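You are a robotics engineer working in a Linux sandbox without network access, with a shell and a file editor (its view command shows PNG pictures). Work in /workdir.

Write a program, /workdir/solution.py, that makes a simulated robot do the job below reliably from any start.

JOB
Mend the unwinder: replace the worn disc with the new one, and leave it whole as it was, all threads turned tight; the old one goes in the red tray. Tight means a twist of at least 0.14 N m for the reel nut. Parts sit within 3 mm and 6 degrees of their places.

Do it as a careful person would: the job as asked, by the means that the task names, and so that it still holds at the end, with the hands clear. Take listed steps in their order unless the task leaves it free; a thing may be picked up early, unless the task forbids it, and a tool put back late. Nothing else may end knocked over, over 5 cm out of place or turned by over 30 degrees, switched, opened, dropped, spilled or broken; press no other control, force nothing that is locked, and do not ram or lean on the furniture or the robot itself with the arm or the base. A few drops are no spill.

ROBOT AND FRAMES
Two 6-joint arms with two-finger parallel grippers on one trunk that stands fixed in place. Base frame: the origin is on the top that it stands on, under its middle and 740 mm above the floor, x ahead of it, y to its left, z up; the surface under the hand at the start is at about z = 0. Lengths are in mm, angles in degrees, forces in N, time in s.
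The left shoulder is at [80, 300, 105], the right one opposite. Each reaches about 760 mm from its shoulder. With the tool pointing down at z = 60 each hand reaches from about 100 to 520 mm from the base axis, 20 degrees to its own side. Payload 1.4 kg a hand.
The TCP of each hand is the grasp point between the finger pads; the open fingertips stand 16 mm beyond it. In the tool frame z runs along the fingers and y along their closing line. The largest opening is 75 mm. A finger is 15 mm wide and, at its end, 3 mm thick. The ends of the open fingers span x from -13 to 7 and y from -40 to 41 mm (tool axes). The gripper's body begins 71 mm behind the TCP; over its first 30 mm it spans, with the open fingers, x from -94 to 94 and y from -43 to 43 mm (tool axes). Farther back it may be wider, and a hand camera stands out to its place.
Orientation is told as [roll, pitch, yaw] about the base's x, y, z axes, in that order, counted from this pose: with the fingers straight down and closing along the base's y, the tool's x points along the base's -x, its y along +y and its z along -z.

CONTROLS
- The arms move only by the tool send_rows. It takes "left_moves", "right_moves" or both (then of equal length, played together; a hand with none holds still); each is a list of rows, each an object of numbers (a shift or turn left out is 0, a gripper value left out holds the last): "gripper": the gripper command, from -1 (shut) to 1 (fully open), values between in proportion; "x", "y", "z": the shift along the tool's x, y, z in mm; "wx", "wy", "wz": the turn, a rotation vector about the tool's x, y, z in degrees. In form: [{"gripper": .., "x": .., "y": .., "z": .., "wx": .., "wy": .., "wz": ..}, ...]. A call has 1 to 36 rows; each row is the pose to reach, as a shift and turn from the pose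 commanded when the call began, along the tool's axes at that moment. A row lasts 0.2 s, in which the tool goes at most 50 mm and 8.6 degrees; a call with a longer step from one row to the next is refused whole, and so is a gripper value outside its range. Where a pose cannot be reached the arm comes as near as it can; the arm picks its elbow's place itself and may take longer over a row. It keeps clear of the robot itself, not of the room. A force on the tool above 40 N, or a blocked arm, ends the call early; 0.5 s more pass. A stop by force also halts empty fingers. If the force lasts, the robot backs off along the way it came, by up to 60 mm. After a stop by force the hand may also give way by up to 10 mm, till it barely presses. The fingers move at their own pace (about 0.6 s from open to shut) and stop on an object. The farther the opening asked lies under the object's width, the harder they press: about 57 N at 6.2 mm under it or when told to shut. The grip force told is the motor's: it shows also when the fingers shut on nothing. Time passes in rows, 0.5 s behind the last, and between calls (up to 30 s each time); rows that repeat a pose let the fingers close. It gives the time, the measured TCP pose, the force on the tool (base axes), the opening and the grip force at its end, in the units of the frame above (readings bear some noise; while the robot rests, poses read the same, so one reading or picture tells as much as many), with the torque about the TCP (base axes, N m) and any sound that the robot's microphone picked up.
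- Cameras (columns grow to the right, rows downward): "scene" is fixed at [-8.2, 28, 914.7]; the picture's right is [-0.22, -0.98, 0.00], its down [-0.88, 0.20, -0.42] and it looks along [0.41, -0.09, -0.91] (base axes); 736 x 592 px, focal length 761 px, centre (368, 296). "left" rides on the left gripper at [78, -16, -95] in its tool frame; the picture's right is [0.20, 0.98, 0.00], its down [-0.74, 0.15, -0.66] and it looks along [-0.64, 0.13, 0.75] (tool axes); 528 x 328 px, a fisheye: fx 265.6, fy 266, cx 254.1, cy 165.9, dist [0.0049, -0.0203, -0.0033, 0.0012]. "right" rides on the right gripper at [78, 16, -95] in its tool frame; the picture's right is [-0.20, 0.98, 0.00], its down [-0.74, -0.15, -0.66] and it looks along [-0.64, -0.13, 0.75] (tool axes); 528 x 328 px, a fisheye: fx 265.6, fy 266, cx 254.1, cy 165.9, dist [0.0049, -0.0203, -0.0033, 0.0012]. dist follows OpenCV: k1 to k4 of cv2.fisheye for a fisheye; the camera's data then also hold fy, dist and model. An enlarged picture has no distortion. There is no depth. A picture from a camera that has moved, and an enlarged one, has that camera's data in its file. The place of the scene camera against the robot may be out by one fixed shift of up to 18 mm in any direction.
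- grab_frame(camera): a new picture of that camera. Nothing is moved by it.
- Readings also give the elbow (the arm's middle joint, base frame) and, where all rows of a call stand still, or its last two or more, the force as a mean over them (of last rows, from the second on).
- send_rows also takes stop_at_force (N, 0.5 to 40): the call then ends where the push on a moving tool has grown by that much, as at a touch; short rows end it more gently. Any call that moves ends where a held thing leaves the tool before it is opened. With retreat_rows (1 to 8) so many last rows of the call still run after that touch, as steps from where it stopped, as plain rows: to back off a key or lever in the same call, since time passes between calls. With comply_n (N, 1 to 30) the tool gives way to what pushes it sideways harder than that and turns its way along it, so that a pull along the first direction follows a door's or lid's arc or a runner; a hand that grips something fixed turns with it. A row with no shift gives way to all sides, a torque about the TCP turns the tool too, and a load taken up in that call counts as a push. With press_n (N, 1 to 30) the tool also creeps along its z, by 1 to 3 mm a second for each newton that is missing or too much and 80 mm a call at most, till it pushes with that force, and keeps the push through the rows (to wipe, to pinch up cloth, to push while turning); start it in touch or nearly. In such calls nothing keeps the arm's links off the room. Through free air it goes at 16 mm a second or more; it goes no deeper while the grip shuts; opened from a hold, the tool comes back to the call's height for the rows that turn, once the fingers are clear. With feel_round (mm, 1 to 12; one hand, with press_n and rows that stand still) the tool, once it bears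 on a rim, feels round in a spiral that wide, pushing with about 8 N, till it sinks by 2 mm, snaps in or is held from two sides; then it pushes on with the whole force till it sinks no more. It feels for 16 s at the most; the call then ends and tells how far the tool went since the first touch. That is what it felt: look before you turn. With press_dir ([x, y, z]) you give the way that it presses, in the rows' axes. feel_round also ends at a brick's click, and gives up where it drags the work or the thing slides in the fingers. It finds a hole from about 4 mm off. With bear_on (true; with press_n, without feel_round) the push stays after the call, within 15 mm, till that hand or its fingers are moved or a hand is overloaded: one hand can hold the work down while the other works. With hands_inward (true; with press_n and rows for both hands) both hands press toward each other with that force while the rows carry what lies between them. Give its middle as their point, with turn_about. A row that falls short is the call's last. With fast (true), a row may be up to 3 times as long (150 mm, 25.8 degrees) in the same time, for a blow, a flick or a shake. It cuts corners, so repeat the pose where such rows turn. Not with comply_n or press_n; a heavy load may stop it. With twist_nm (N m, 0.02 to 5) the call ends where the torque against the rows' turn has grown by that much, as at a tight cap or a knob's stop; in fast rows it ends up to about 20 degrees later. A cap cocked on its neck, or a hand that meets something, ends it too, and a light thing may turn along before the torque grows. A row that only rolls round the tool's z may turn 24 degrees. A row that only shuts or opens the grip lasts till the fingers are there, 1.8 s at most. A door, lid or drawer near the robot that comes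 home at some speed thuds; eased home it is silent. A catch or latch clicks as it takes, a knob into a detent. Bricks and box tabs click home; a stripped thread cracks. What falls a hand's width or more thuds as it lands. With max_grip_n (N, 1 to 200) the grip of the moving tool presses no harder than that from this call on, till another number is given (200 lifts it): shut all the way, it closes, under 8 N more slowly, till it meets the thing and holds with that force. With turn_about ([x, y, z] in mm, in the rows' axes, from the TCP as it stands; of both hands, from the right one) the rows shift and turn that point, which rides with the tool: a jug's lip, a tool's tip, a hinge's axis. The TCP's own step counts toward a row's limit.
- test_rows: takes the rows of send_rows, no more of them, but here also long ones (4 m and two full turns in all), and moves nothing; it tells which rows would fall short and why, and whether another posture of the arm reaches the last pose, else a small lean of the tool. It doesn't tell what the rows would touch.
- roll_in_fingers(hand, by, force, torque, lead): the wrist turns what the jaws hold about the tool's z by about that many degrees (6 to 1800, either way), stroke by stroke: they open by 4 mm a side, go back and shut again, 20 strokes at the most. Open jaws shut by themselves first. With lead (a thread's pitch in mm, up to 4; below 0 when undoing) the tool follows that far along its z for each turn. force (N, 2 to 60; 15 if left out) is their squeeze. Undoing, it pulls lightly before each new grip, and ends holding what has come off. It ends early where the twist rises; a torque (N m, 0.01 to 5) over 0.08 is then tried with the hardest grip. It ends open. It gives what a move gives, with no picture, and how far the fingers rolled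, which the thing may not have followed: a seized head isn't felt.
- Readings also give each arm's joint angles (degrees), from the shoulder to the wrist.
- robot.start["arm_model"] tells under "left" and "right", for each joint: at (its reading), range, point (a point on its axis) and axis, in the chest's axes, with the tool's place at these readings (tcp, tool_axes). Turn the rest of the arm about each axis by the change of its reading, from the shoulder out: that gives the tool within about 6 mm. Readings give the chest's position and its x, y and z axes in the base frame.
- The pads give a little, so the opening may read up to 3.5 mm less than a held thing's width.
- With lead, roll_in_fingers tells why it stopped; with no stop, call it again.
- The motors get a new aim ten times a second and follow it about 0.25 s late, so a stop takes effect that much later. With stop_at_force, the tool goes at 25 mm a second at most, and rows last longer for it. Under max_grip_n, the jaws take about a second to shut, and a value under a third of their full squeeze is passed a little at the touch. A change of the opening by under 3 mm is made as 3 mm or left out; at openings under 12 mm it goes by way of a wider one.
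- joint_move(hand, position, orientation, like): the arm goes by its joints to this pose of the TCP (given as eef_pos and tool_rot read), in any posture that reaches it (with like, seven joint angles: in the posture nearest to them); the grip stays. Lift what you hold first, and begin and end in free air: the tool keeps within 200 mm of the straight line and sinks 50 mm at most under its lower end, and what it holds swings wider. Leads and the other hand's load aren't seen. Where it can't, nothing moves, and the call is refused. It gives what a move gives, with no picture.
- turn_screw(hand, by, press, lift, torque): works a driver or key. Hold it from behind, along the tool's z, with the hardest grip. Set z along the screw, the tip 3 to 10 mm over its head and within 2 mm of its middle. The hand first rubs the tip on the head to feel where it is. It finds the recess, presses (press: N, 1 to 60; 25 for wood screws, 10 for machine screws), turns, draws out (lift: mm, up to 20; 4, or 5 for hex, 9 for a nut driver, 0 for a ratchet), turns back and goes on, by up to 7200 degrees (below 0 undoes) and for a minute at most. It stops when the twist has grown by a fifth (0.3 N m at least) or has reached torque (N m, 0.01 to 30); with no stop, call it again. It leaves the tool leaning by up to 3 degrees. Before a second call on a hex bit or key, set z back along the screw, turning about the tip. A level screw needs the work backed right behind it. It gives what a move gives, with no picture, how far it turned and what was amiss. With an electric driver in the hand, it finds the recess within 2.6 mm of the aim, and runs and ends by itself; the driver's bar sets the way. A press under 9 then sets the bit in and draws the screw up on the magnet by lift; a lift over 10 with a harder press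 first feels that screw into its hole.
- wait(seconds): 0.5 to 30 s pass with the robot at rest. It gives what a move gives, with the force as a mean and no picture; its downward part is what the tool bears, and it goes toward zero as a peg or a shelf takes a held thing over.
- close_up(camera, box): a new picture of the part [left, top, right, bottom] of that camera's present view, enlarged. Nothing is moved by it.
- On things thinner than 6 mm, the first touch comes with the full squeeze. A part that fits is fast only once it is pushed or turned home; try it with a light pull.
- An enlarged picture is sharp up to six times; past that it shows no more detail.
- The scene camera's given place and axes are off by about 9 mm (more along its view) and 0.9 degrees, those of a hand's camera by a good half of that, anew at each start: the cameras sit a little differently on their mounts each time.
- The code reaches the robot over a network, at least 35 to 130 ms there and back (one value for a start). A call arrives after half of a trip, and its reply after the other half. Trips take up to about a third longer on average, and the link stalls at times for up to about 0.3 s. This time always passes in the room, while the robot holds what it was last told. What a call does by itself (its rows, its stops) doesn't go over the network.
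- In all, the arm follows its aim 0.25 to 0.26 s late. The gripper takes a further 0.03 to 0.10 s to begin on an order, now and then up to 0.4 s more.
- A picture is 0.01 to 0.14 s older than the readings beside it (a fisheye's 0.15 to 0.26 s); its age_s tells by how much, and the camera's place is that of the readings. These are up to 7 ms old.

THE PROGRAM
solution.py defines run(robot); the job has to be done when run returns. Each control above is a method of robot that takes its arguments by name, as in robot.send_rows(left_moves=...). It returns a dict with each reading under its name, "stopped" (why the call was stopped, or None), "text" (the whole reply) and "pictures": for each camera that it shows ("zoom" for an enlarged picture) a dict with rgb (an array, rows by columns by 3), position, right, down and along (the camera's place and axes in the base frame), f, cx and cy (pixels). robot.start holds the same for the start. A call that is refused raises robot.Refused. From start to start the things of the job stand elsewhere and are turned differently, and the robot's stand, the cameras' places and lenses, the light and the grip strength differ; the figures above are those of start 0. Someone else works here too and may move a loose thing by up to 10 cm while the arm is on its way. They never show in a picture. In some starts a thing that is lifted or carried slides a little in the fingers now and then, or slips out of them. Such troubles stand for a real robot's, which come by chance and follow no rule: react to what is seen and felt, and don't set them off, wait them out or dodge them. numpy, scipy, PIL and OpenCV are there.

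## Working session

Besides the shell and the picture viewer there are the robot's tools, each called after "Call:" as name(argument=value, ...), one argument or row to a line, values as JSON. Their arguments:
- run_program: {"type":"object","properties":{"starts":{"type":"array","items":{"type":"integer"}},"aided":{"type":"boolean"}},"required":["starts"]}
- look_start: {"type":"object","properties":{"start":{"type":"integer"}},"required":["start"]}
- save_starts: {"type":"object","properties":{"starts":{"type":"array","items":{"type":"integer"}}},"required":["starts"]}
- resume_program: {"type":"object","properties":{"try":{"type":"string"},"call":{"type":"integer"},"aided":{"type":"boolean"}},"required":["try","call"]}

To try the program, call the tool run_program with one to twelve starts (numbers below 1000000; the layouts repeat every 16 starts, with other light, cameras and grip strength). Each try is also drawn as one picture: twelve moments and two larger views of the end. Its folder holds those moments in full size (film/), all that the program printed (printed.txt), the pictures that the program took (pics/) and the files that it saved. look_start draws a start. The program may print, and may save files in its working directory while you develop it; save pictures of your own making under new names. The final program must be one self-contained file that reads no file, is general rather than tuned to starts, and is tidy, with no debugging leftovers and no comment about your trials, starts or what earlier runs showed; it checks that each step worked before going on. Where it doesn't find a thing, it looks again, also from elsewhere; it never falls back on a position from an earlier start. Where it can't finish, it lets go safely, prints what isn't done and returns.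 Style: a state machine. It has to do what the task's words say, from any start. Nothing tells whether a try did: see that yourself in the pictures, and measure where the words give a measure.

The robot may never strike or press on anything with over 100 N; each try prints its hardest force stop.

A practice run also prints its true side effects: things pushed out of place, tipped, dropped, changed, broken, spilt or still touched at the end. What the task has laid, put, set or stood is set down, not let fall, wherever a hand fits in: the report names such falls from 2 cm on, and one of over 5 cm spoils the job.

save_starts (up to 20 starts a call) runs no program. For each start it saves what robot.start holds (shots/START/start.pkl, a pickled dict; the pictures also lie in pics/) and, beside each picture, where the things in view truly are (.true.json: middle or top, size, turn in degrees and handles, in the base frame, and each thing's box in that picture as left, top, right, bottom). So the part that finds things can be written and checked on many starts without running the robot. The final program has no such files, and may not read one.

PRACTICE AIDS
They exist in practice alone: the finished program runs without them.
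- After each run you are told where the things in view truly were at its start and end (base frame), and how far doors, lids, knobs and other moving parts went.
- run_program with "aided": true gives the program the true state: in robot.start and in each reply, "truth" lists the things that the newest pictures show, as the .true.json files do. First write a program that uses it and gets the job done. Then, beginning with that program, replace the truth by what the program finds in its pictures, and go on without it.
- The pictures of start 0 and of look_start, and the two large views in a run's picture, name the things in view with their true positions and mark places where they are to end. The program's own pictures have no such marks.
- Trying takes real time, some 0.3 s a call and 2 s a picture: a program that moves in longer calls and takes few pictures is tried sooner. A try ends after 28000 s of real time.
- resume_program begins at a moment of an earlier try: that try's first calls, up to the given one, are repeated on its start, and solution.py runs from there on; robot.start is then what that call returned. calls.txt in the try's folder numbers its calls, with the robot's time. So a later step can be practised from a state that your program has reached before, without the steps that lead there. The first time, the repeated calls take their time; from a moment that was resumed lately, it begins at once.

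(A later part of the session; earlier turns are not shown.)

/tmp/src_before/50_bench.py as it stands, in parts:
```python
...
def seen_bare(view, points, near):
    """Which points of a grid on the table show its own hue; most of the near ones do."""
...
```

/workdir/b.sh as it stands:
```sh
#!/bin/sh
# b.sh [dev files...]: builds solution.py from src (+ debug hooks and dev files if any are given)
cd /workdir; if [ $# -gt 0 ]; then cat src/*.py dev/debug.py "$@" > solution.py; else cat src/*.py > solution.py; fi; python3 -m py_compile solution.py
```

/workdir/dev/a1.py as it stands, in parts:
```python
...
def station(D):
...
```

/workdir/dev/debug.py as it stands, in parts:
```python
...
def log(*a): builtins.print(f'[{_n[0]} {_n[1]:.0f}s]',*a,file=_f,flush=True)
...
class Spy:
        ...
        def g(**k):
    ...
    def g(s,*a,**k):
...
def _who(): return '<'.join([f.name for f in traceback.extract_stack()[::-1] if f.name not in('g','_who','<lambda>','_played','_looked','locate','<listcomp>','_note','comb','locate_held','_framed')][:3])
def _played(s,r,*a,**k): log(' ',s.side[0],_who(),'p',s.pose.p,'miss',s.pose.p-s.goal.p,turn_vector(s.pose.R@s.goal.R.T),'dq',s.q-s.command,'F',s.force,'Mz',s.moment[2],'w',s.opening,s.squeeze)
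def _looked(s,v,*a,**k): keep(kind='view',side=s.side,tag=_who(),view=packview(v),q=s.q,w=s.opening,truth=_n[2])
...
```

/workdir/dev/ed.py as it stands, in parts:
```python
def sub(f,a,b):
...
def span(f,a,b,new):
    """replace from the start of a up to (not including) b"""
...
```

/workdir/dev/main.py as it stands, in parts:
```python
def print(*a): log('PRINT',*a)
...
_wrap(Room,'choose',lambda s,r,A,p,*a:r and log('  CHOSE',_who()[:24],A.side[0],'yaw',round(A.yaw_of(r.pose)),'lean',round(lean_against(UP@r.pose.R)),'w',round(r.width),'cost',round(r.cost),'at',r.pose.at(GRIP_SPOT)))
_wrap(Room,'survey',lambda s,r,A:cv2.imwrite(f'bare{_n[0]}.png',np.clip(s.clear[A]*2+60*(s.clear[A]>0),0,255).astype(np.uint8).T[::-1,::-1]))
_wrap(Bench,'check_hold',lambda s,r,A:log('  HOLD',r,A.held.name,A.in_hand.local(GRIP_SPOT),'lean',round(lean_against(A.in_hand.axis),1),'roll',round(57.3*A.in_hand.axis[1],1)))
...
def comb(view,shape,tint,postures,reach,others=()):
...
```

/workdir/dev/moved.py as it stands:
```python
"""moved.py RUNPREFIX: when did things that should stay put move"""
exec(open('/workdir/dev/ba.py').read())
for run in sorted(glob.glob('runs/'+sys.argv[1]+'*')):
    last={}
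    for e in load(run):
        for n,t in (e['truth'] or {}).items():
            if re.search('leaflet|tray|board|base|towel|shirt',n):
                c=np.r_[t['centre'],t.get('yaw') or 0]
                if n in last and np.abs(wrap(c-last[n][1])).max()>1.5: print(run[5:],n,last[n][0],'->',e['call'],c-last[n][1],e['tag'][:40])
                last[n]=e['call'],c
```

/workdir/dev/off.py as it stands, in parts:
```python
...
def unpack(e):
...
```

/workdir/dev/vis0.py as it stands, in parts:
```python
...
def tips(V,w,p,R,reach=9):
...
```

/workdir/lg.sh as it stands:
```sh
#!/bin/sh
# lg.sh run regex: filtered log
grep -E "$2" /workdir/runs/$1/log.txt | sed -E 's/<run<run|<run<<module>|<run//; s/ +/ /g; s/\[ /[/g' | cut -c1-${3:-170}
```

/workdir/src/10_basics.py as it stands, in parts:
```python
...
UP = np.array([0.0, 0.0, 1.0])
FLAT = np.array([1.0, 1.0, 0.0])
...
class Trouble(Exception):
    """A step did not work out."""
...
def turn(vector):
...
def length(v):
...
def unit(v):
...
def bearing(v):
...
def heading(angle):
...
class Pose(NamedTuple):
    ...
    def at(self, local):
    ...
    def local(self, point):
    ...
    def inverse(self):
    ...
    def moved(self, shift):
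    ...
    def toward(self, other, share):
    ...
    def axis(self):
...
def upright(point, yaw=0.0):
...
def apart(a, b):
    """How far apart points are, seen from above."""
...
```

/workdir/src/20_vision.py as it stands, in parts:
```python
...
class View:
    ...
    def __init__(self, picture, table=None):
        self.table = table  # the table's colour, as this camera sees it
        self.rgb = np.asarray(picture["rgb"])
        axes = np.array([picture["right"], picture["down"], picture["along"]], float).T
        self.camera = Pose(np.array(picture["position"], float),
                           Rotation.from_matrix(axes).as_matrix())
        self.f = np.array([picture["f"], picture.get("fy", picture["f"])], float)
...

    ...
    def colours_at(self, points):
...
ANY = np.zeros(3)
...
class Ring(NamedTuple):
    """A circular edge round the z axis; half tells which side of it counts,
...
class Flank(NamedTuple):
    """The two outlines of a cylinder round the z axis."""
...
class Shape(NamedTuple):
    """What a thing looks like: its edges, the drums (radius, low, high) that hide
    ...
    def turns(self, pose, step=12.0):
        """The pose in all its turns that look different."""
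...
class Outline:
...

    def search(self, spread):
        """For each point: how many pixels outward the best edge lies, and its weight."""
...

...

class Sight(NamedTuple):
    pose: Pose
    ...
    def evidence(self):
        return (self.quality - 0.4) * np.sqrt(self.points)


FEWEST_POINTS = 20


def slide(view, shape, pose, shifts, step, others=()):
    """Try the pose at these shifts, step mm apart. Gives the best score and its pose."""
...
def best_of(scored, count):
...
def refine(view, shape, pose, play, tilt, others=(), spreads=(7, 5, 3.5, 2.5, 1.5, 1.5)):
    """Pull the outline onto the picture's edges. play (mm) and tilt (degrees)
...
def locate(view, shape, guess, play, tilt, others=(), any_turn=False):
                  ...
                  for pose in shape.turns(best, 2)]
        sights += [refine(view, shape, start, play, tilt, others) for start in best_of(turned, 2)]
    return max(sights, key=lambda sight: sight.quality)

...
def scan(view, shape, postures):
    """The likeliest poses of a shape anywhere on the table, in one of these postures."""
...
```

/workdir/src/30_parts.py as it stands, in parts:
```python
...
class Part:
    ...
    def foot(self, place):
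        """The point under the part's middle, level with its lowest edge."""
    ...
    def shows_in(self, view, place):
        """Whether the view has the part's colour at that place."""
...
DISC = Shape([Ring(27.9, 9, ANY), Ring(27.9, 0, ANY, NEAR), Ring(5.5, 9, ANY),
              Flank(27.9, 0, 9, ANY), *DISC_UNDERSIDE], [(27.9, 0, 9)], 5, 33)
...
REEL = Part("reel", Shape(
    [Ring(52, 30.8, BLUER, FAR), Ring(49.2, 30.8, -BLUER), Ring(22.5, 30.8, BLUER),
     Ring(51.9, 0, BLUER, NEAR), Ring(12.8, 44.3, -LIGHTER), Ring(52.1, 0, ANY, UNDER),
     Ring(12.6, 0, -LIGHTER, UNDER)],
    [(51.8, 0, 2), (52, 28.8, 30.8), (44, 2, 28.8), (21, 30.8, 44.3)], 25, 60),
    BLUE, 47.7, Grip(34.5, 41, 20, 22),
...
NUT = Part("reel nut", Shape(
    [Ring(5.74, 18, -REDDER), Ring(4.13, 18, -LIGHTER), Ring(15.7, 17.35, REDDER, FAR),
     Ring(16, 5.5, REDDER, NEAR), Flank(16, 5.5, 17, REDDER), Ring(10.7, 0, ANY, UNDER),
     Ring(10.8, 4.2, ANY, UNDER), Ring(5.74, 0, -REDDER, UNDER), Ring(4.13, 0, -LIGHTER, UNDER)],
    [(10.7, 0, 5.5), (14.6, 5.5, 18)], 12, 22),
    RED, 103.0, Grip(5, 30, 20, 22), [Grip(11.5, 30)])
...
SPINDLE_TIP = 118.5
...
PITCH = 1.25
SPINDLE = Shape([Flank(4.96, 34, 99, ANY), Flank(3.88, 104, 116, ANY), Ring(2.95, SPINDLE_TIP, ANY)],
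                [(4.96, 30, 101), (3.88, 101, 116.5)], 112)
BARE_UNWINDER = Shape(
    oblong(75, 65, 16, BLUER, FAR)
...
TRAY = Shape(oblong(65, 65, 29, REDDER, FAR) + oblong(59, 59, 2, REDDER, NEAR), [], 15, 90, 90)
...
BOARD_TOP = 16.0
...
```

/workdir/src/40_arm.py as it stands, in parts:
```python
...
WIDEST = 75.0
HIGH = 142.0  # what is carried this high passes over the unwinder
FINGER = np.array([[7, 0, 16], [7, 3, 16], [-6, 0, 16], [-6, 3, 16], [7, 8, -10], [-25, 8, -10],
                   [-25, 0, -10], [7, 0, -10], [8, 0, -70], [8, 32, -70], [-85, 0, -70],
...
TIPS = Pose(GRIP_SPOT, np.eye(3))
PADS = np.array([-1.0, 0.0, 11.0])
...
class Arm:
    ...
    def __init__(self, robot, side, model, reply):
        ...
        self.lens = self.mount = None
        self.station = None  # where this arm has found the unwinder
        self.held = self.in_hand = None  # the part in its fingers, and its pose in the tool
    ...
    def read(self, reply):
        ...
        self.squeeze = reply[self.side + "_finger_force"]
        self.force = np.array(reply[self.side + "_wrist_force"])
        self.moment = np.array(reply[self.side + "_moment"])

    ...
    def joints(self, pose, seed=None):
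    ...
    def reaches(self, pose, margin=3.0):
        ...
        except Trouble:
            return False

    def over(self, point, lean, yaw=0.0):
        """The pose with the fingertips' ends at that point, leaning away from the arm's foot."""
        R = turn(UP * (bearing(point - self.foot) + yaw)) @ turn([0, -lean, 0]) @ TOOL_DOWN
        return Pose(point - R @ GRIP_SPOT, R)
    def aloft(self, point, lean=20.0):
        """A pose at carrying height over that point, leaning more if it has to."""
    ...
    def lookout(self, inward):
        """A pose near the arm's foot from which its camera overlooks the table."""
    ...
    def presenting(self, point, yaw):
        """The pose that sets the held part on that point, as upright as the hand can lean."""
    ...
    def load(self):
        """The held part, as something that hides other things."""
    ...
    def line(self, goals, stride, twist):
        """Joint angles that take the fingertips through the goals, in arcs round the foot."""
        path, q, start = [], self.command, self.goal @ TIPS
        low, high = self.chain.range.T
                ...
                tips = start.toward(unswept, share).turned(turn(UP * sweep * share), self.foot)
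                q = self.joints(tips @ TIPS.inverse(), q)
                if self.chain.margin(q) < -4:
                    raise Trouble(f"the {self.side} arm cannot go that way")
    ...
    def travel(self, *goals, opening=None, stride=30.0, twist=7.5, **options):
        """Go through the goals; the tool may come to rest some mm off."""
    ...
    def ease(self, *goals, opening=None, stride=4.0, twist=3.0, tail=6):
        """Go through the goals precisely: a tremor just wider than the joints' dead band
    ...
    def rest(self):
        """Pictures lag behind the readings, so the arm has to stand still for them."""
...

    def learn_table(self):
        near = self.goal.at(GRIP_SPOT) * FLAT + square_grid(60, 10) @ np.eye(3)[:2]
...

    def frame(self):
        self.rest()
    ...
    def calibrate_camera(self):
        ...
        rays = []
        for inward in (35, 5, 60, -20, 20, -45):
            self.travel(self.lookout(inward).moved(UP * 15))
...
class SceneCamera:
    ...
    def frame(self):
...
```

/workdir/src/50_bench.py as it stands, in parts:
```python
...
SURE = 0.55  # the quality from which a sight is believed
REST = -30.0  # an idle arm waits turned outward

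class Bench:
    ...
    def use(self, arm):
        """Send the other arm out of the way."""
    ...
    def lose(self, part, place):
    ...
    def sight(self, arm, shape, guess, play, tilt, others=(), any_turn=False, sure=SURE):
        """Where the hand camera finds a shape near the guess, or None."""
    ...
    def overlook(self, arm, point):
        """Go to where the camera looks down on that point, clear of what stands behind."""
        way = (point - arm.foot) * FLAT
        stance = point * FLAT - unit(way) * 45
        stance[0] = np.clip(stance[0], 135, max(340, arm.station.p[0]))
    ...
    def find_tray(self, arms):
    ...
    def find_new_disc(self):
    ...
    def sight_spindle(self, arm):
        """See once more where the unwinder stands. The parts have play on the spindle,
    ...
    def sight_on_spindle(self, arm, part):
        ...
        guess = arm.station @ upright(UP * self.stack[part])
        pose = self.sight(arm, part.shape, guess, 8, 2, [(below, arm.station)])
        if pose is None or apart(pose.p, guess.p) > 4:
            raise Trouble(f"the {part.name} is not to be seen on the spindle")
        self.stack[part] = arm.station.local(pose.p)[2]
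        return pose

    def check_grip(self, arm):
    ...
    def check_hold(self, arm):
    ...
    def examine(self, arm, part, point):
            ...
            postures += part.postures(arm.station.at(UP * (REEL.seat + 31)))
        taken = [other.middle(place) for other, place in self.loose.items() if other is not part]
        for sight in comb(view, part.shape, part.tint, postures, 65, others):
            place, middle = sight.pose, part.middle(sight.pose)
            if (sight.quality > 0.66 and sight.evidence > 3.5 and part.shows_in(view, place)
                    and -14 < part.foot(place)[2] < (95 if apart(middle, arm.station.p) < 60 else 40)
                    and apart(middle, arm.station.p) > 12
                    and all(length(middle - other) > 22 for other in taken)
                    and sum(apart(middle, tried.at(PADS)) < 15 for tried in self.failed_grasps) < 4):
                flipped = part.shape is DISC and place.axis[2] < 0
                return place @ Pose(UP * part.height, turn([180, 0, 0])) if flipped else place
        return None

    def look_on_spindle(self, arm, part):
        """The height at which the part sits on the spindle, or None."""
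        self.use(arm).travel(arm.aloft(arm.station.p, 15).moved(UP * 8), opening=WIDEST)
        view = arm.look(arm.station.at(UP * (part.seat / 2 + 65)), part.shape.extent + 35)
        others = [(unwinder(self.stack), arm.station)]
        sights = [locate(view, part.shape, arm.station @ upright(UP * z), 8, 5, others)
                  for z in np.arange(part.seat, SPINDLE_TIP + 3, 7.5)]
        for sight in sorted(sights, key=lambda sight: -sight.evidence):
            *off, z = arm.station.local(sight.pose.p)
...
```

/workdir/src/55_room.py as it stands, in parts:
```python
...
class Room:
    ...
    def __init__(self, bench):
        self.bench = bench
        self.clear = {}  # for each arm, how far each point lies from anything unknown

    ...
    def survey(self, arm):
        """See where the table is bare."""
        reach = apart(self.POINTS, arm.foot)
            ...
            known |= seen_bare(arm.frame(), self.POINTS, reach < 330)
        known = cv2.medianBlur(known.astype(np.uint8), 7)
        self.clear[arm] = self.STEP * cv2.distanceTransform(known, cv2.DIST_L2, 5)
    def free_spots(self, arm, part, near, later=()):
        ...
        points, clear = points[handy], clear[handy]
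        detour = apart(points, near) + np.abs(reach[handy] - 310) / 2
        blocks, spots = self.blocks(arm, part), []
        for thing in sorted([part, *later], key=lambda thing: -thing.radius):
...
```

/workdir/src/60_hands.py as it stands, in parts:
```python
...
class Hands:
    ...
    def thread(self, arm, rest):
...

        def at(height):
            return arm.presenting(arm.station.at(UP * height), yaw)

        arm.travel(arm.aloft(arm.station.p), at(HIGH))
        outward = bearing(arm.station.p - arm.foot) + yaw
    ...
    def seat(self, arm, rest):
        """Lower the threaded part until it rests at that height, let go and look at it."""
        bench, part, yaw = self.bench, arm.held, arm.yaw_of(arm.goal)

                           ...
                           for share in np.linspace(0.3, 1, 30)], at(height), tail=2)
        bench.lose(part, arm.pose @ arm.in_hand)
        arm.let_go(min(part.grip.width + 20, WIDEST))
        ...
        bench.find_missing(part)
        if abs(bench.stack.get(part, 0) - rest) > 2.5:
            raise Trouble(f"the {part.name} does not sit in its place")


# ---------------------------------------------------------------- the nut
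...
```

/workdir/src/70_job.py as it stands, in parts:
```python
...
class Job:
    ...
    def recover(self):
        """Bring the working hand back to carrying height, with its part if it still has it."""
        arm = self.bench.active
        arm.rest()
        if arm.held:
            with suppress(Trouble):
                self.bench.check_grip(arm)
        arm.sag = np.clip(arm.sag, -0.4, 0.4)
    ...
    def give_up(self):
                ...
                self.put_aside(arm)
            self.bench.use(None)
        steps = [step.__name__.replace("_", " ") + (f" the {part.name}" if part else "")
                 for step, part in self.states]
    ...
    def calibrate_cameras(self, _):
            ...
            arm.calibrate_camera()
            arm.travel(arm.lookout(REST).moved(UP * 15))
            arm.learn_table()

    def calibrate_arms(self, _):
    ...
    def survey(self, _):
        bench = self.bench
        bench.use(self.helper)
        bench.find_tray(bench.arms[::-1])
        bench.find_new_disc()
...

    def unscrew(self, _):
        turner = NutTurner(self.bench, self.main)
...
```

```bash
cd /workdir && python3 - <<'EOF'
exec(open('dev/ed.py').read())
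sub(20,"""        sights += [refine(view, shape, start, play, tilt, others) for start in best_of(turned, 2)]
    return max(sights, key=lambda sight: sight.quality)""","""        sights += [refine(view, shape, start, play, tilt, others) for start in best_of(turned, 2)]
    return max(sights, key=lambda sight: sight.evidence)""")
sub(20,"""        self.table = table  # the table's colour, as this camera sees it
        self.rgb = np.asarray(picture["rgb"])
""","""        self.rgb = np.asarray(picture["rgb"])
        # The table's colour, as this camera sees it. Most of a whole picture is table.
        self.table = np.median(self.rgb, axis=(0, 1)) if table is None else table
""")
sub(20,"""        return (self.quality - 0.4) * np.sqrt(self.points)""","""        return (self.quality - 0.4) * np.sqrt(max(self.points, FEWEST_POINTS))""")
sub(20,"""class Sight(NamedTuple):""","""FEWEST_POINTS = 20


class Sight(NamedTuple):""")
sub(20,"""FEWEST_POINTS = 20


def slide""","def slide")
span(40,"    def learn_table(self):","    def frame(self):","")
sub(40,"        self.force = np.array(reply[self.side + \"_wrist_force\"])\n","")
sub(40,"for inward in (35, 5, 60, -20, 20, -45):","for inward in (35, 5, 60, -10, 20, 48):")
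sub(40,"""        self.station = None  # where""","""        self.side_room = 130.0  # how far outward of its foot there is known to be no wall
        self.station = None  # where""")
sub(40,'''through the goals, in arcs round the foot."""''','''through the goals, in arcs round the foot
        that are flattened where they would bulge toward the back of the table."""''')
sub(40,"""                q = self.joints(tips @ TIPS.inverse(), q)
""","""                tips.p[0] = min(tips.p[0], max(start.toward(end, share).p[0], FRONT))
                q = self.joints(tips @ TIPS.inverse(), q)
""")
sub(40,"FINGER = np.array","FRONT = 340.0  # this far ahead nothing stands higher than the unwinder\nFINGER = np.array")
sub(50,"REST = -30.0  # an idle arm waits turned outward","REST = -10.0  # an idle arm waits turned a little outward")
span(50,"""        way = (point - arm.foot) * FLAT
        stance =""","    def search(","""        stance = point * FLAT - unit(point * FLAT - arm.foot) * 45
        stance[0] = np.clip(stance[0], 135, max(FRONT, arm.station.p[0]))
        reach, outward = np.clip(apart(stance, arm.foot), 175, 420), np.sign(arm.foot[1])
        widest = np.degrees(np.arcsin(np.clip((arm.side_room - 70) / (reach + 95), 0, 1)))
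        way = heading(outward * min(outward * bearing(stance - arm.foot), widest))
        self.use(arm).travel(arm.aloft(arm.foot + way * min(reach, (stance[0] + 40) / way[0]), 0))

    def viewpoints(self, arms):
        yield self.scene
        for arm in arms:
            for inward in (20, 55, REST):
                self.use(arm).travel(arm.lookout(inward))
                yield arm
                yield self.scene

""")
sub(50,"clear of what stands behind.","clear of the walls and the leaflet.")
sub(50,"way * min(reach, (stance[0] + 40) / way[0]), 0))","way * reach, 0))")
sub(50,"""        self.use(arm).travel(arm.aloft(arm.foot + way * reach, 0))""","""        reach = min(reach, (max(FRONT, stance[0]) - arm.foot[0]) / way[0])
        self.use(arm).travel(arm.aloft(arm.foot + way * reach, 0))""")
sub(50,"""            return False
        arm.station = whole.pose
""","""            return False
        if arm.held is REEL:  # it leaves too little in view to improve on what is known
            return apart(whole.pose.p, arm.station.p) < 7
        arm.station = whole.pose
""")
sub(50,"""        pose = self.sight(arm, part.shape, guess, 8, 2, [(below, arm.station)])
        if pose is None or apart(pose.p, guess.p) > 4:
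            raise Trouble(f"the {part.name} is not to be seen on the spindle")
        self.stack[part] = arm.station.local(pose.p)[2]
        return pose
""","""        for play in (8, 3):
            pose = self.sight(arm, part.shape, guess, play, 2, [(below, arm.station)])
            if pose and apart(pose.p, guess.p) < 4:
                self.stack[part] = arm.station.local(pose.p)[2]
                return pose
        raise Trouble(f"the {part.name} is not to be seen on the spindle")
""")
span(55,'''        """See where the table is bare."""''',"        known = cv2.medianBlur",'''        """See where the table is bare, and learn its colour."""
        reach = apart(self.POINTS, arm.foot)
        known, colours = reach < 120, []
        for inward in (60, 25, REST):
            self.bench.use(arm).travel(arm.lookout(inward), opening=WIDEST)
            view = arm.frame()
            bare = seen_bare(view, self.POINTS, reach < 330)
            colours.append(view.colours_at(self.POINTS[bare & (reach < 400)]))
            known |= bare
        arm.lens.table = np.median(np.concatenate(colours), axis=0)
        arm.side_room = np.max((self.POINTS[known, 1] - arm.foot[1]) * np.sign(arm.foot[1]))
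        known |= reach < 215
        for block in self.blocks(arm):
            known |= block.beside(self.POINTS) < 28
''')
span(60,"""        def at(height):
            return arm.presenting(arm.station.at(UP * height), yaw)

        for height in [*np""","        bench.lose(part, arm.pose @ arm.in_hand)","""        def at(height, twist=0.0):
            return arm.presenting(arm.station.at(UP * height), yaw + twist)

        for height in [*np.arange(self.height_on_spindle(arm) - 14, rest, -14), rest - 5]:
            arm.ease(at(height), stride=3, tail=2)
            for width in (2.5, 4.5, 7.0, None):
                reached = self.height_on_spindle(arm)
                if reached < max(height + 6, rest + 2.5):
                    break
                if width is None:
                    raise Trouble(f"the {part.name} does not go down the spindle")
                arm.ease(*[at(reached - 4.5, 12 * np.sin(6 * np.pi * share))
                           .moved(width * (0.3 + 0.7 * share) * heading(720 * share))
                           for share in np.linspace(0, 1, 31)], at(reached - 4.5), twist=8, tail=1)
                bench.check_hold(arm)
                arm.ease(at(height), stride=3, tail=2)
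""")
sub(60,'''        """Lower the threaded part until it rests at that height, let go and look at it."""''','''        """Lower the threaded part until it rests at that height, let go and look at it.
        Where it catches, it is twisted to and fro and rubbed round under a light push."""''')
sub(60,"""            raise Trouble(f"the {part.name} does not sit in its place")
""","""            raise Trouble(f"the {part.name} does not sit in its place")
        bench.sight_spindle(arm)
""")
sub(70,"""            arm.travel(arm.lookout(REST).moved(UP * 15))
            arm.learn_table()
""","""        self.bench.use(None)
""")
sub(70,"""        arm = self.bench.active
        arm.rest()
""","""        arm = self.bench.active
        if arm is None:
            return
        arm.rest()
""")
sub(70,"            if arm.held:\n                self.put_aside(arm)","            if arm and arm.held:\n                self.put_aside(arm)")
sub(30,"SPINDLE = Shape([Flank(4.96, 34, 99, ANY), Flank(3.88, 104, 116, ANY), Ring(2.95, SPINDLE_TIP, ANY)],\n                [(4.96","SPINDLE = Shape(\n    [Flank(4.96, 34, 99, ANY), Flank(3.88, 104, 116, ANY), Ring(2.95, SPINDLE_TIP, ANY)],\n    [(4.96")
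EOF
sed -i "s/'F',s.force,/'F',np.array(s.robot.last[s.side+'_wrist_force']),/" dev/debug.py; cat dev/ed.py; python3 dev/lint.py; grep -n -A12 'def overlook' src/50*; ./lg.sh 018_start16 '^\[(71[5-9]|72[0-9]|73[0-1]) .*(ease|ONSP|HOLD|THREAD|EXAM)' 250 | sed -E 's/dq \[[^]]*\] //; s/\] \[[^]]*\] F/] F/; s/Mz.*//'
cat > dev/t11.py <<'EOF'
exec(open('/workdir/dev/ba.py').read())
for run in sorted(glob.glob('runs/'+sys.argv[1]+'*')):
    L=load(run);T={}
    for e in L[::-1]: T.update(e['truth'] or {})
    out=[]
    for side,shape,hs,n in (('left',DISC,[0,BOARD_TOP],'new disc'),('right',TRAY,[0],'red tray')):
        for e in [e for e in L if e['side']==side and e['tag'].startswith('survey')][:3]:
            v=unpack(e);G=scan(v,shape,[p for z in hs for p in shape.turns(upright(UP*z))])
            out.append(''.join('X' if apart(g.p,np.array(T[n]['centre']))<30 else '.' for g in G))
    print(run[-2:],*out)
EOF
python3 dev/t11.py 018
```

```text
def sub(f,a,b):
    f='/workdir/src/'+[n for n in __import__('os').listdir('/workdir/src') if n.startswith(str(f))][0]
    s=open(f).read();assert s.count(a)==1,(f,a,s.count(a));open(f,'w').write(s.replace(a,b))
def span(f,a,b,new):
    """replace from the start of a up to (not including) b"""
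    f='/workdir/src/'+[n for n in __import__('os').listdir('/workdir/src') if n.startswith(str(f))][0]
    s=open(f).read();assert s.count(a)==1,(f,a,s.count(a));i=s.index(a);j=s.index(b,i+1) if b else len(s);open(f,'w').write(s[:i]+new+s[j:])
long 1218                     and -14 < part.foot(place)[2] < (95 if a
long 1221                     and sum(apart(middle, tried.at(PADS)) < 
46:    def overlook(self, arm, point):
47-        """Go to where the camera looks down on that point, clear of the walls and the leaflet."""
48-        stance = point * FLAT - unit(point * FLAT - arm.foot) * 45
49-        stance[0] = np.clip(stance[0], 135, max(FRONT, arm.station.p[0]))
50-        reach, outward = np.clip(apart(stance, arm.foot), 175, 420), np.sign(arm.foot[1])
51-        widest = np.degrees(np.arcsin(np.clip((arm.side_room - 70) / (reach + 95), 0, 1)))
52-        way = heading(outward * min(outward * bearing(stance - arm.foot), widest))
53-        reach = min(reach, (max(FRONT, stance[0]) - arm.foot[0]) / way[0])
54-        self.use(arm).travel(arm.aloft(arm.foot + way * reach, 0))
55-
56-    def viewpoints(self, arms):
57-        yield self.scene
58-        for arm in arms:
[717 1092s] HOLD True reel nut [0.1 -0.1 5.9] lean 20.6 roll -0.9
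[720 1096s] l ease<settle<thread p [370.9 37.7 144.5] miss [0.1 0.6 -1.6] F [-0.4 1. -1.1] 
[721 1099s] l ease<settle<thread p [370.8 36.9 146.2] miss [-0. -0.2 0.1] F [0.4 -1. -0.4] 
[722 1103s] l ease<thread<fit p [371.4 35.8 132.6] miss [0.4 -1.3 1.5] F [-0.5 -1.1 -0.2] 
[722 1103s] THREAD True
[723 1105s] l ease<seat<fit p [371.8 36.3 132.3] miss [0.8 -0.8 3.2] F [-0.1 -0.1 -0.3] 
[726 1109s] l ease<seat<fit p [372.8 35.4 159.5] miss [1. -0.9 3.2] F [0.1 0.8 -0.6] 
[731 1113s] ONSP reel nut 108.00596281553518
16 X.. X.. X.. X.. X.. XX.
17 X.. X.. X.. X.. X.. X..
19 X.. X.. X.. X.. X.. X..
21 ... ... X.. ... X.. X..
23 X.. X.. X.. X.. X.. X..
26 .X. X.. ..X XX. X.. X..
27 X.. X.. X.. ..X X.. X..
30 X.. X.. X.. X.. X.. X..
```

```bash
cd /workdir && python3 - <<'EOF'
exec(open('dev/ed.py').read())
sub(20,"""        self.rgb = np.asarray(picture["rgb"])
        # The table's colour, as this camera sees it. Most of a whole picture is table.
        self.table = np.median(self.rgb, axis=(0, 1)) if table is None else table
""","""        self.table = table  # the table's colour, as this camera sees it
        self.rgb = np.asarray(picture["rgb"])
""")
span(55,"        known |= reach < 215\n","        handy = ","""        self.bare[arm] = known | (reach < 215)

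    def clearance(self, arm):
        \"\"\"How far each point lies from anything that is neither bare table nor a known thing.\"\"\"
        known = self.bare[arm].copy()
        for block in self.blocks(arm):
            known |= block.beside(self.POINTS) < 28
        known = cv2.medianBlur(known.astype(np.uint8), 7)
        return self.STEP * cv2.distanceTransform(known, cv2.DIST_L2, 5)

    def free_spots(self, arm, part, near, later=()):
        \"\"\"Free spots of the table for the part, the best first, leaving room for later ones.\"\"\"
        points, clear = self.POINTS[::3, ::3], self.clearance(arm)[::3, ::3]
        reach = apart(points, arm.foot)
""")
sub(55,"self.clear = {}  # for each arm, how far each point lies from anything unknown","self.bare = {}  # for each arm, the points at which it has seen bare table")
sub(55,"        detour = apart(points, near) + np.abs(reach[handy] - 310) / 2\n","        detour = (apart(points, near) + np.abs(reach[handy] - 310) / 2\n                  + 2 * np.maximum(points[:, 0] - FRONT, 0))\n")
sub(60,"if abs(bench.stack.get(part, 0) - rest) > 2.5:","if bench.stack.get(part, np.inf) > rest + 2.5:")
span(70,"        bench.use(self.helper)\n","    def unscrew","""        for arm in (self.main, self.helper):
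            self.room.survey(arm)
        bench.find_tray(bench.arms[::-1])
        bench.find_new_disc()

""")
span(50,"        taken = [other.middle","    def look_on_spindle","""        for sight in comb(view, part.shape, part.tint, postures, 65, others):
            place = sight.pose
            if (sight.quality > 0.66 and sight.evidence > 3.5 and part.shows_in(view, place)
                    and self.could_lie(part, place, arm.station)):
                flipped = part.shape is DISC and place.axis[2] < 0
                return place @ Pose(UP * part.height, turn([180, 0, 0])) if flipped else place
        return None

    def could_lie(self, part, place, station):
        \"\"\"Not in the air, on the spindle, in another part's place or where the fingers
        have found nothing time and again.\"\"\"
        middle = part.middle(place)
        off = apart(middle, station.p)
        return (off > 12 and -14 < part.foot(place)[2] < (95 if off < 60 else 40)
                and all(length(middle - other.middle(lies)) > 22
                        for other, lies in self.loose.items() if other is not part)
                and sum(apart(middle, tried.at(PADS)) < 15 for tried in self.failed_grasps) < 4)

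""")
EOF
sed -i "s/s.clear\[A\]\*2+60\*(s.clear\[A\]>0)/s.bare[A]*255/" dev/main.py; python3 dev/lint.py; ./b.sh dev/main.py
```

```text
(no output)
```

Call:
run_program(
  starts=[17,18,20,21,22,24,25,28],
  aided=true,
)

```text
start 17: the program ran to its end; ended at 1258 s after 860 calls; force stops 0; side effects: none; picture: runs/019_start17/film.png
truly, at the start (base frame, mm): unwinder base middle [290.0, 98.0, 59.0], turned -118.0 degrees; new disc middle [422.0, 391.0, 21.0], turned 92.0 degrees; string reel middle [290.0, 98.0, 70.0], turned -118.0 degrees; centring bush middle [290.0, 98.0, 93.0], turned -118.0 degrees; reel nut middle [290.0, 98.0, 112.0], turned -118.0 degrees; red tray top [377.0, -103.0, 4.0], turned 116.0 degrees; spares board middle [422.0, 391.0, 8.0], turned -88.0 degrees; red t-shirt middle [417.0, -444.0, 32.0], its own corners (two of the hem, then the upper outer ends) [[496.0, -440.0, 1.0], [424.0, -448.0, 1.0], [368.0, -346.0, 1.0], [472.0, -521.0, 1.0]], the middle of its top edge [333.0, -422.0, 5.0], 21% lying open; red tray middle [377.0, -103.0, 15.0], turned -64.0 degrees; unwinder leaflet middle [624.0, 126.0, 133.0], turned -86.0 degrees; towel middle [405.0, 679.0, 22.0], its own corners [[314.0, 662.0, 4.0], [368.0, 728.0, 4.0], [354.0, 763.0, 13.0], [534.0, 588.0, 10.0]], 25% lying open
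truly, at the end (base frame, mm): unwinder base middle [290.0, 98.0, 59.0], turned -118.0 degrees; new disc middle [290.0, 98.0, 34.0], turned 31.0 degrees; reel hub middle [290.0, 99.0, 54.0], turned -116.0 degrees; string reel middle [290.0, 98.0, 70.0], turned -117.0 degrees; centring bush middle [290.0, 98.0, 92.0], turned -116.0 degrees; reel nut middle [290.0, 98.0, 111.0], turned 59.0 degrees; worn disc middle [378.0, -103.0, 9.0], turned -166.0 degrees; red tray top [377.0, -103.0, 4.0], turned 116.0 degrees; red t-shirt middle [417.0, -444.0, 32.0], its own corners (two of the hem, then the upper outer ends) [[496.0, -440.0, 1.0], [424.0, -448.0, 1.0], [368.0, -346.0, 1.0], [472.0, -521.0, 1.0]], the middle of its top edge [333.0, -422.0, 5.0], 21% lying open; spares board middle [422.0, 391.0, 8.0], turned -88.0 degrees; red tray middle [377.0, -103.0, 15.0], turned -64.0 degrees; towel middle [405.0, 679.0, 22.0], its own corners [[314.0, 662.0, 4.0], [368.0, 728.0, 4.0], [354.0, 763.0, 13.0], [534.0, 588.0, 10.0]], 25% lying open; unwinder leaflet middle [624.0, 126.0, 133.0], turned -86.0 degrees

start 18: the program ran to its end; ended at 1247 s after 906 calls; force stops 0; side effects: none; picture: runs/019_start18/film.png
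truly, at the start (base frame, mm): unwinder base middle [293.0, 83.0, 59.0], turned -143.0 degrees; new disc middle [386.0, 301.0, 21.0], turned 107.0 degrees; string reel middle [293.0, 83.0, 70.0], turned -143.0 degrees; centring bush middle [293.0, 83.0, 93.0], turned -143.0 degrees; reel nut middle [293.0, 83.0, 112.0], turned -143.0 degrees; red tray top [388.0, -259.0, 4.0], turned 83.0 degrees; spares board middle [386.0, 301.0, 8.0], turned -73.0 degrees; red tray middle [388.0, -259.0, 15.0], turned -97.0 degrees; red t-shirt middle [367.0, -544.0, 32.0], its own corners (two of the hem, then the upper outer ends) [[446.0, -540.0, 1.0], [374.0, -548.0, 1.0], [318.0, -446.0, 1.0], [422.0, -621.0, 1.0]], the middle of its top edge [283.0, -522.0, 5.0], 21% lying open; towel middle [355.0, 579.0, 22.0], its own corners [[264.0, 562.0, 4.0], [318.0, 628.0, 4.0], [304.0, 663.0, 13.0], [484.0, 488.0, 10.0]], 25% lying open; unwinder leaflet middle [595.0, 12.0, 133.0], turned -90.0 degrees
truly, at the end (base frame, mm): unwinder base middle [293.0, 83.0, 59.0], turned -143.0 degrees; new disc middle [293.0, 83.0, 34.0], turned 66.0 degrees; reel hub middle [293.0, 84.0, 54.0], turned -144.0 degrees; string reel middle [293.0, 83.0, 70.0], turned -144.0 degrees; centring bush middle [293.0, 83.0, 92.0], turned -150.0 degrees; reel nut middle [293.0, 83.0, 111.0], turned 58.0 degrees; worn disc middle [388.0, -259.0, 9.0], turned 167.0 degrees; red tray top [388.0, -259.0, 4.0], turned 83.0 degrees; spares board middle [386.0, 301.0, 8.0], turned -73.0 degrees; red tray middle [388.0, -259.0, 15.0], turned -97.0 degrees; red t-shirt middle [367.0, -544.0, 32.0], its own corners (two of the hem, then the upper outer ends) [[446.0, -540.0, 1.0], [374.0, -548.0, 1.0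], [318.0, -446.0, 1.0], [422.0, -621.0, 1.0]], the middle of its top edge [283.0, -522.0, 5.0], 21% lying open; towel middle [355.0, 579.0, 22.0], its own corners [[264.0, 562.0, 4.0], [318.0, 628.0, 4.0], [304.0, 663.0, 13.0], [484.0, 488.0, 10.0]], 25% lying open

start 20: the program ran to its end; ended at 1460 s after 1039 calls; force stops 0; side effects: none; picture: runs/019_start20/film.png
truly, at the start (base frame, mm): unwinder base middle [303.0, -49.0, 59.0], turned -152.0 degrees; new disc middle [470.0, 254.0, 21.0], turned 79.0 degrees; string reel middle [303.0, -49.0, 70.0], turned -152.0 degrees; centring bush middle [303.0, -49.0, 93.0], turned -152.0 degrees; reel nut middle [303.0, -49.0, 112.0], turned -152.0 degrees; red tray top [378.0, -255.0, 4.0], turned 114.0 degrees; red tray middle [378.0, -255.0, 15.0], turned -66.0 degrees; spares board middle [470.0, 254.0, 8.0], turned -101.0 degrees; towel middle [405.0, 529.0, 22.0], its own corners [[314.0, 512.0, 4.0], [368.0, 578.0, 4.0], [354.0, 613.0, 13.0], [534.0, 438.0, 10.0]], 25% lying open; unwinder leaflet middle [643.0, -114.0, 133.0], turned -92.0 degrees; red t-shirt middle [417.0, -594.0, 32.0], its own corners (two of the hem, then the upper outer ends) [[496.0, -590.0, 1.0], [424.0, -598.0, 1.0], [368.0, -496.0, 1.0], [472.0, -671.0, 1.0]], the middle of its top edge [333.0, -572.0, 5.0], 21% lying open
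truly, at the end (base frame, mm): unwinder base middle [303.0, -49.0, 59.0], turned -152.0 degrees; new disc middle [303.0, -49.0, 35.0], turned -10.0 degrees; string reel middle [302.0, -50.0, 70.0], turned -152.0 degrees; centring bush middle [302.0, -50.0, 92.0], turned -151.0 degrees; reel nut middle [303.0, -49.0, 111.0], turned 77.0 degrees; worn disc middle [373.0, -254.0, 9.0], turned 173.0 degrees; red tray top [378.0, -255.0, 4.0], turned 114.0 degrees; red tray middle [378.0, -255.0, 15.0], turned -66.0 degrees; spares board middle [470.0, 254.0, 8.0], turned -101.0 degrees; towel middle [405.0, 529.0, 22.0], its own corners [[314.0, 512.0, 4.0], [368.0, 578.0, 4.0], [354.0, 613.0, 13.0], [534.0, 438.0, 10.0]], 25% lying open; red t-shirt middle [417.0, -594.0, 32.0], its own corners (two of the hem, then the upper outer ends) [[496.0, -590.0, 1.0], [424.0, -598.0, 1.0], [368.0, -496.0, 1.0], [472.0, -671.0, 1.0]], the middle of its top edge [333.0, -572.0, 5.0], 21% lying open; unwinder leaflet middle [643.0, -114.0, 133.0], turned -92.0 degrees

start 21: the program ran to its end; ended at 1312 s after 917 calls; force stops 0; side effects: none; picture: runs/019_start21/film.png
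truly, at the start (base frame, mm): unwinder base middle [351.0, -148.0, 59.0], turned -73.0 degrees; new disc middle [358.0, 78.0, 21.0], turned 101.0 degrees; string reel middle [351.0, -148.0, 70.0], turned -73.0 degrees; centring bush middle [351.0, -148.0, 93.0], turned -73.0 degrees; reel nut middle [351.0, -148.0, 112.0], turned -73.0 degrees; red tray top [311.0, -410.0, 4.0], turned 70.0 degrees; towel middle [305.0, 379.0, 22.0], its own corners [[214.0, 362.0, 4.0], [268.0, 428.0, 4.0], [254.0, 463.0, 13.0], [434.0, 288.0, 10.0]], 25% lying open; unwinder leaflet middle [557.0, -260.0, 133.0], turned -87.0 degrees; red tray middle [311.0, -410.0, 15.0], turned -110.0 degrees; spares board middle [358.0, 78.0, 8.0], turned -79.0 degrees
truly, at the end (base frame, mm): unwinder base middle [351.0, -148.0, 59.0], turned -73.0 degrees; new disc middle [352.0, -148.0, 34.0], turned 68.0 degrees; string reel middle [352.0, -148.0, 70.0], turned -74.0 degrees; centring bush middle [352.0, -148.0, 92.0], turned -73.0 degrees; reel nut middle [351.0, -148.0, 111.0], turned 118.0 degrees; worn disc middle [311.0, -411.0, 9.0], turned -133.0 degrees; red tray top [311.0, -410.0, 4.0], turned 70.0 degrees; towel middle [305.0, 379.0, 22.0], its own corners [[214.0, 362.0, 4.0], [268.0, 428.0, 4.0], [254.0, 463.0, 13.0], [434.0, 288.0, 10.0]], 25% lying open; red tray middle [311.0, -410.0, 15.0], turned -110.0 degrees; unwinder leaflet middle [557.0, -260.0, 133.0], turned -87.0 degrees; spares board middle [358.0, 78.0, 8.0], turned -79.0 degrees; red t-shirt middle [317.0, -744.0, 32.0], its own corners (two of the hem, then the upper outer ends) [[396.0, -740.0, 1.0], [324.0, -748.0, 1.0], [268.0, -646.0, 1.0], [372.0, -821.0, 1.0]], the middle of its top edge [233.0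, -722.0, 5.0], 21% lying open

start 22: the program ran to its end; ended at 1356 s after 964 calls; force stops 0; side effects: none; picture: runs/019_start22/film.png
truly, at the start (base frame, mm): unwinder base middle [250.0, -79.0, 59.0], turned -53.0 degrees; new disc middle [291.0, 127.0, 21.0], turned 63.0 degrees; string reel middle [250.0, -79.0, 70.0], turned -53.0 degrees; centring bush middle [250.0, -79.0, 93.0], turned -53.0 degrees; reel nut middle [250.0, -79.0, 112.0], turned -53.0 degrees; red tray top [324.0, -407.0, 4.0], turned 118.0 degrees; towel middle [355.0, 429.0, 22.0], its own corners [[264.0, 412.0, 4.0], [318.0, 478.0, 4.0], [304.0, 513.0, 13.0], [484.0, 338.0, 10.0]], 25% lying open; red tray middle [324.0, -407.0, 15.0], turned -62.0 degrees; spares board middle [291.0, 127.0, 8.0], turned -117.0 degrees; unwinder leaflet middle [580.0, -102.0, 133.0], turned -97.0 degrees; red t-shirt middle [367.0, -694.0, 32.0], its own corners (two of the hem, then the upper outer ends) [[446.0, -690.0, 1.0], [374.0, -698.0, 1.0], [318.0, -596.0, 1.0], [422.0, -771.0, 1.0]], the middle of its top edge [283.0, -672.0, 5.0], 21% lying open
truly, at the end (base frame, mm): unwinder base middle [250.0, -79.0, 59.0], turned -53.0 degrees; new disc middle [250.0, -79.0, 34.0], turned 16.0 degrees; string reel middle [251.0, -79.0, 70.0], turned -54.0 degrees; centring bush middle [250.0, -79.0, 92.0], turned -55.0 degrees; reel nut middle [250.0, -79.0, 111.0], turned 147.0 degrees; worn disc middle [322.0, -412.0, 9.0], turned -128.0 degrees; red tray top [323.0, -410.0, 4.0], turned 119.0 degrees; red tray middle [323.0, -410.0, 15.0], turned -61.0 degrees; towel middle [355.0, 429.0, 22.0], its own corners [[264.0, 412.0, 4.0], [318.0, 478.0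, 4.0], [304.0, 513.0, 13.0], [484.0, 338.0, 10.0]], 25% lying open; spares board middle [291.0, 127.0, 8.0], turned -117.0 degrees; unwinder leaflet middle [580.0, -102.0, 133.0], turned -97.0 degrees; red t-shirt middle [367.0, -694.0, 32.0], its own corners (two of the hem, then the upper outer ends) [[446.0, -690.0, 1.0], [374.0, -698.0, 1.0], [318.0, -596.0, 1.0], [422.0, -771.0, 1.0]], the middle of its top edge [283.0, -672.0, 5.0], 21% lying open

start 24: the program ran to its end; ended at 1204 s after 863 calls; force stops 0; side effects: none; picture: runs/019_start24/film.png
truly, at the start (base frame, mm): unwinder base middle [224.0, -139.0, 59.0], turned -163.0 degrees; new disc middle [317.0, 64.0, 21.0], turned 83.0 degrees; string reel middle [224.0, -139.0, 70.0], turned -163.0 degrees; centring bush middle [224.0, -139.0, 93.0], turned -163.0 degrees; reel nut middle [224.0, -139.0, 112.0], turned -163.0 degrees; red tray top [360.0, -469.0, 4.0], turned 115.0 degrees; towel middle [355.0, 379.0, 22.0], its own corners [[264.0, 362.0, 4.0], [318.0, 428.0, 4.0], [304.0, 463.0, 13.0], [484.0, 288.0, 10.0]], 25% lying open; red tray middle [360.0, -469.0, 15.0], turned -65.0 degrees; unwinder leaflet middle [621.0, -156.0, 133.0], turned -89.0 degrees; spares board middle [317.0, 64.0, 8.0], turned -97.0 degrees
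truly, at the end (base frame, mm): unwinder base middle [224.0, -139.0, 59.0], turned -163.0 degrees; new disc middle [224.0, -139.0, 34.0], turned 29.0 degrees; string reel middle [224.0, -139.0, 70.0], turned -163.0 degrees; centring bush middle [224.0, -140.0, 92.0], turned -173.0 degrees; reel nut middle [224.0, -139.0, 111.0], turned 37.0 degrees; worn disc middle [363.0, -469.0, 9.0], turned 105.0 degrees; red tray top [360.0, -469.0, 4.0], turned 115.0 degrees; towel middle [355.0, 379.0, 22.0], its own corners [[264.0, 362.0, 4.0], [318.0, 428.0, 4.0], [304.0, 463.0, 13.0], [484.0, 288.0, 10.0]], 25% lying open; red tray middle [360.0, -469.0, 15.0], turned -65.0 degrees; spares board middle [317.0, 64.0, 8.0], turned -97.0 degrees; unwinder leaflet middle [621.0, -156.0, 133.0], turned -89.0 degrees; red t-shirt middle [367.0, -744.0, 32.0], its own corners (two of the hem, then the upper outer ends) [[446.0, -740.0, 1.0], [374.0, -748.0, 1.0], [318.0, -646.0, 1.0], [422.0, -821.0, 1.0]], the middle of its top edge [283.0, -722.0, 5.0], 21% lying open

start 25: the program ran to its end; ended at 1258 s after 867 calls; force stops 0; side effects: none; picture: runs/019_start25/film.png
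truly, at the start (base frame, mm): unwinder base middle [263.0, 118.0, 59.0], turned -95.0 degrees; new disc middle [430.0, 290.0, 21.0], turned 89.0 degrees; string reel middle [263.0, 118.0, 70.0], turned -95.0 degrees; centring bush middle [263.0, 118.0, 93.0], turned -95.0 degrees; reel nut middle [263.0, 118.0, 112.0], turned -95.0 degrees; red tray top [404.0, -227.0, 4.0], turned 111.0 degrees; spares board middle [430.0, 290.0, 8.0], turned -91.0 degrees; red tray middle [404.0, -227.0, 15.0], turned -69.0 degrees; red t-shirt middle [417.0, -544.0, 32.0], its own corners (two of the hem, then the upper outer ends) [[496.0, -540.0, 1.0], [424.0, -548.0, 1.0], [368.0, -446.0, 1.0], [472.0, -621.0, 1.0]], the middle of its top edge [333.0, -522.0, 5.0], 21% lying open; towel middle [405.0, 579.0, 22.0], its own corners [[314.0, 562.0, 4.0], [368.0, 628.0, 4.0], [354.0, 663.0, 13.0], [534.0, 488.0, 10.0]], 25% lying open; unwinder leaflet middle [621.0, -75.0, 133.0], turned -94.0 degrees
truly, at the end (base frame, mm): unwinder base middle [263.0, 119.0, 59.0], turned -95.0 degrees; new disc middle [263.0, 119.0, 34.0], turned 8.0 degrees; reel hub middle [263.0, 119.0, 54.0], turned -98.0 degrees; string reel middle [263.0, 119.0, 70.0], turned -96.0 degrees; centring bush middle [263.0, 118.0, 92.0], turned -95.0 degrees; reel nut middle [263.0, 119.0, 111.0], turned 93.0 degrees; worn disc middle [406.0, -231.0, 9.0], turned -168.0 degrees; red tray top [404.0, -227.0, 4.0], turned 111.0 degrees; red tray middle [404.0, -227.0, 15.0], turned -69.0 degrees; spares board middle [430.0, 290.0, 8.0], turned -91.0 degrees; red t-shirt middle [417.0, -544.0, 32.0], its own corners (two of the hem, then the upper outer ends) [[496.0, -540.0, 1.0], [424.0, -548.0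, 1.0], [368.0, -446.0, 1.0], [472.0, -621.0, 1.0]], the middle of its top edge [333.0, -522.0, 5.0], 21% lying open; towel middle [405.0, 579.0, 22.0], its own corners [[314.0, 562.0, 4.0], [368.0, 628.0, 4.0], [354.0, 663.0, 13.0], [534.0, 488.0, 10.0]], 25% lying open; unwinder leaflet middle [621.0, -75.0, 133.0], turned -94.0 degrees

start 28: the program ran to its end; ended at 1287 s after 880 calls; force stops 0; side effects: none; picture: runs/019_start28/film.png
truly, at the start (base frame, mm): unwinder base middle [210.0, -139.0, 59.0], turned -133.0 degrees; new disc middle [290.0, 145.0, 21.0], turned 80.0 degrees; string reel middle [210.0, -139.0, 70.0], turned -133.0 degrees; centring bush middle [210.0, -139.0, 93.0], turned -133.0 degrees; reel nut middle [210.0, -139.0, 112.0], turned -133.0 degrees; red tray top [304.0, -363.0, 4.0], turned 72.0 degrees; red tray middle [304.0, -363.0, 15.0], turned -108.0 degrees; towel middle [355.0, 429.0, 22.0], its own corners [[264.0, 412.0, 4.0], [318.0, 478.0, 4.0], [304.0, 513.0, 13.0], [484.0, 338.0, 10.0]], 25% lying open; spares board middle [290.0, 145.0, 8.0], turned -100.0 degrees; unwinder leaflet middle [580.0, -167.0, 133.0], turned -82.0 degrees; red t-shirt middle [367.0, -694.0, 32.0], its own corners (two of the hem, then the upper outer ends) [[446.0, -690.0, 1.0], [374.0, -698.0, 1.0], [318.0, -596.0, 1.0], [422.0, -771.0, 1.0]], the middle of its top edge [283.0, -672.0, 5.0], 21% lying open
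truly, at the end (base frame, mm): unwinder base middle [210.0, -139.0, 59.0], turned -133.0 degrees; new disc middle [210.0, -139.0, 34.0], turned -5.0 degrees; string reel middle [210.0, -140.0, 70.0], turned -133.0 degrees; centring bush middle [210.0, -140.0, 92.0], turned -134.0 degrees; reel nut middle [210.0, -139.0, 111.0], turned 59.0 degrees; worn disc middle [308.0, -367.0, 9.0], turned -174.0 degrees; red tray top [304.0, -363.0, 4.0], turned 72.0 degrees; red tray middle [304.0, -363.0, 15.0], turned -108.0 degrees; towel middle [355.0, 429.0, 22.0], its own corners [[264.0, 412.0, 4.0], [318.0, 478.0, 4.0], [304.0, 513.0, 13.0], [484.0, 338.0, 10.0]], 25% lying open; spares board middle [290.0, 145.0, 8.0], turned -100.0 degrees; unwinder leaflet middle [580.0, -167.0, 133.0], turned -82.0 degrees; red t-shirt middle [367.0, -694.0, 32.0], its own corners (two of the hem, then the upper outer ends) [[446.0, -690.0, 1.0], [374.0, -698.0, 1.0], [318.0, -596.0, 1.0], [422.0, -771.0, 1.0]], the middle of its top edge [283.0, -672.0, 5.0], 21% lying open
```

```bash
cd /workdir && cat > sm.sh <<'EOF'
#!/bin/sh
# sm.sh RUNPREFIX [lines]: troubles, pecks (threading tries) and wiggles of each run
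for r in /workdir/runs/$1*; do
echo "== $(basename $r): $(tail -1 $r/log.txt | cut -c1-60) $(awk '/STATE/{s=$5$6} /ease<thread/{p[s]++} /see check_hold<seat/{w[s]++} END{for(k in p) if(p[k]>1) printf "peck %s:%d; ",k,p[k]; for(k in w) printf "wig %s:%d; ",k,w[k]}' $r/log.txt) TW $(grep ' TW ' $r/log.txt | tail -4 | awk '{printf "%s ",$5} END{print "fr",$6}') $(grep ' NUT ' $r/log.txt | tail -1 | cut -d' ' -f3,4)"
grep -E "PRINT|TEXT|REFUSED|Error" $r/log.txt | grep -vE "is mended|\['stops so far: [0-9]*'\] None|TEXT.*stopped in row" | sed -E 's/; the commanded pose.*//; s/PRINT Trouble: //' | cut -c1-160 | head -${2:-6}; done
EOF
./sm.sh 019; python3 dev/moved.py 019
```

```text
== 019_start17: [860 1258s] END real 2111  TW 0.25 0.28 0.32 0.35 fr 0.039 NUT 102.58
== 019_start18: [906 1247s] END real 2044  TW 0.21 0.26 0.31 0.3 fr 0.034 NUT 101.91
== 019_start20: [1039 1460s] END real 2509 wig reelreal:1;  TW 0.26 0.32 0.27 0.3 fr 0.035 NUT 101.41
== 019_start21: [917 1312s] END real 2020 peck reelnut:5;  TW 0.28 0.23 0.33 0.33 fr 0.039 NUT 102.8
[527 745s] the reel hub is not to be seen from close by.
== 019_start22: [964 1356s] END real 2196 wig reelreal:1;  TW 0.06 0.18 0.36 0.35 fr 0.046 NUT 103.67
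[703 1059s] the unwinder is not where it was seen.
[851 1238s] the unwinder is not where it was seen.
[913 1302s] the unwinder is not where it was seen.
== 019_start24: [863 1204s] END real 1873  TW 0.23 0.25 0.32 0.33 fr 0.045 NUT 103.24
[568 807s] the centring bush is not to be seen from close by.
== 019_start25: [867 1258s] END real 1973  TW 0.26 0.28 0.32 0.36 fr 0.044 NUT 103.12
== 019_start28: [880 1287s] END real 2052 peck newdisc:3; wig reelreal:1;  TW 0.22 0.29 0.26 0.34 fr 0.04 NUT 103.6
019_start22 red tray 426 -> 433 [-1. -3.  0.  1.] sight<set_down<discard
```

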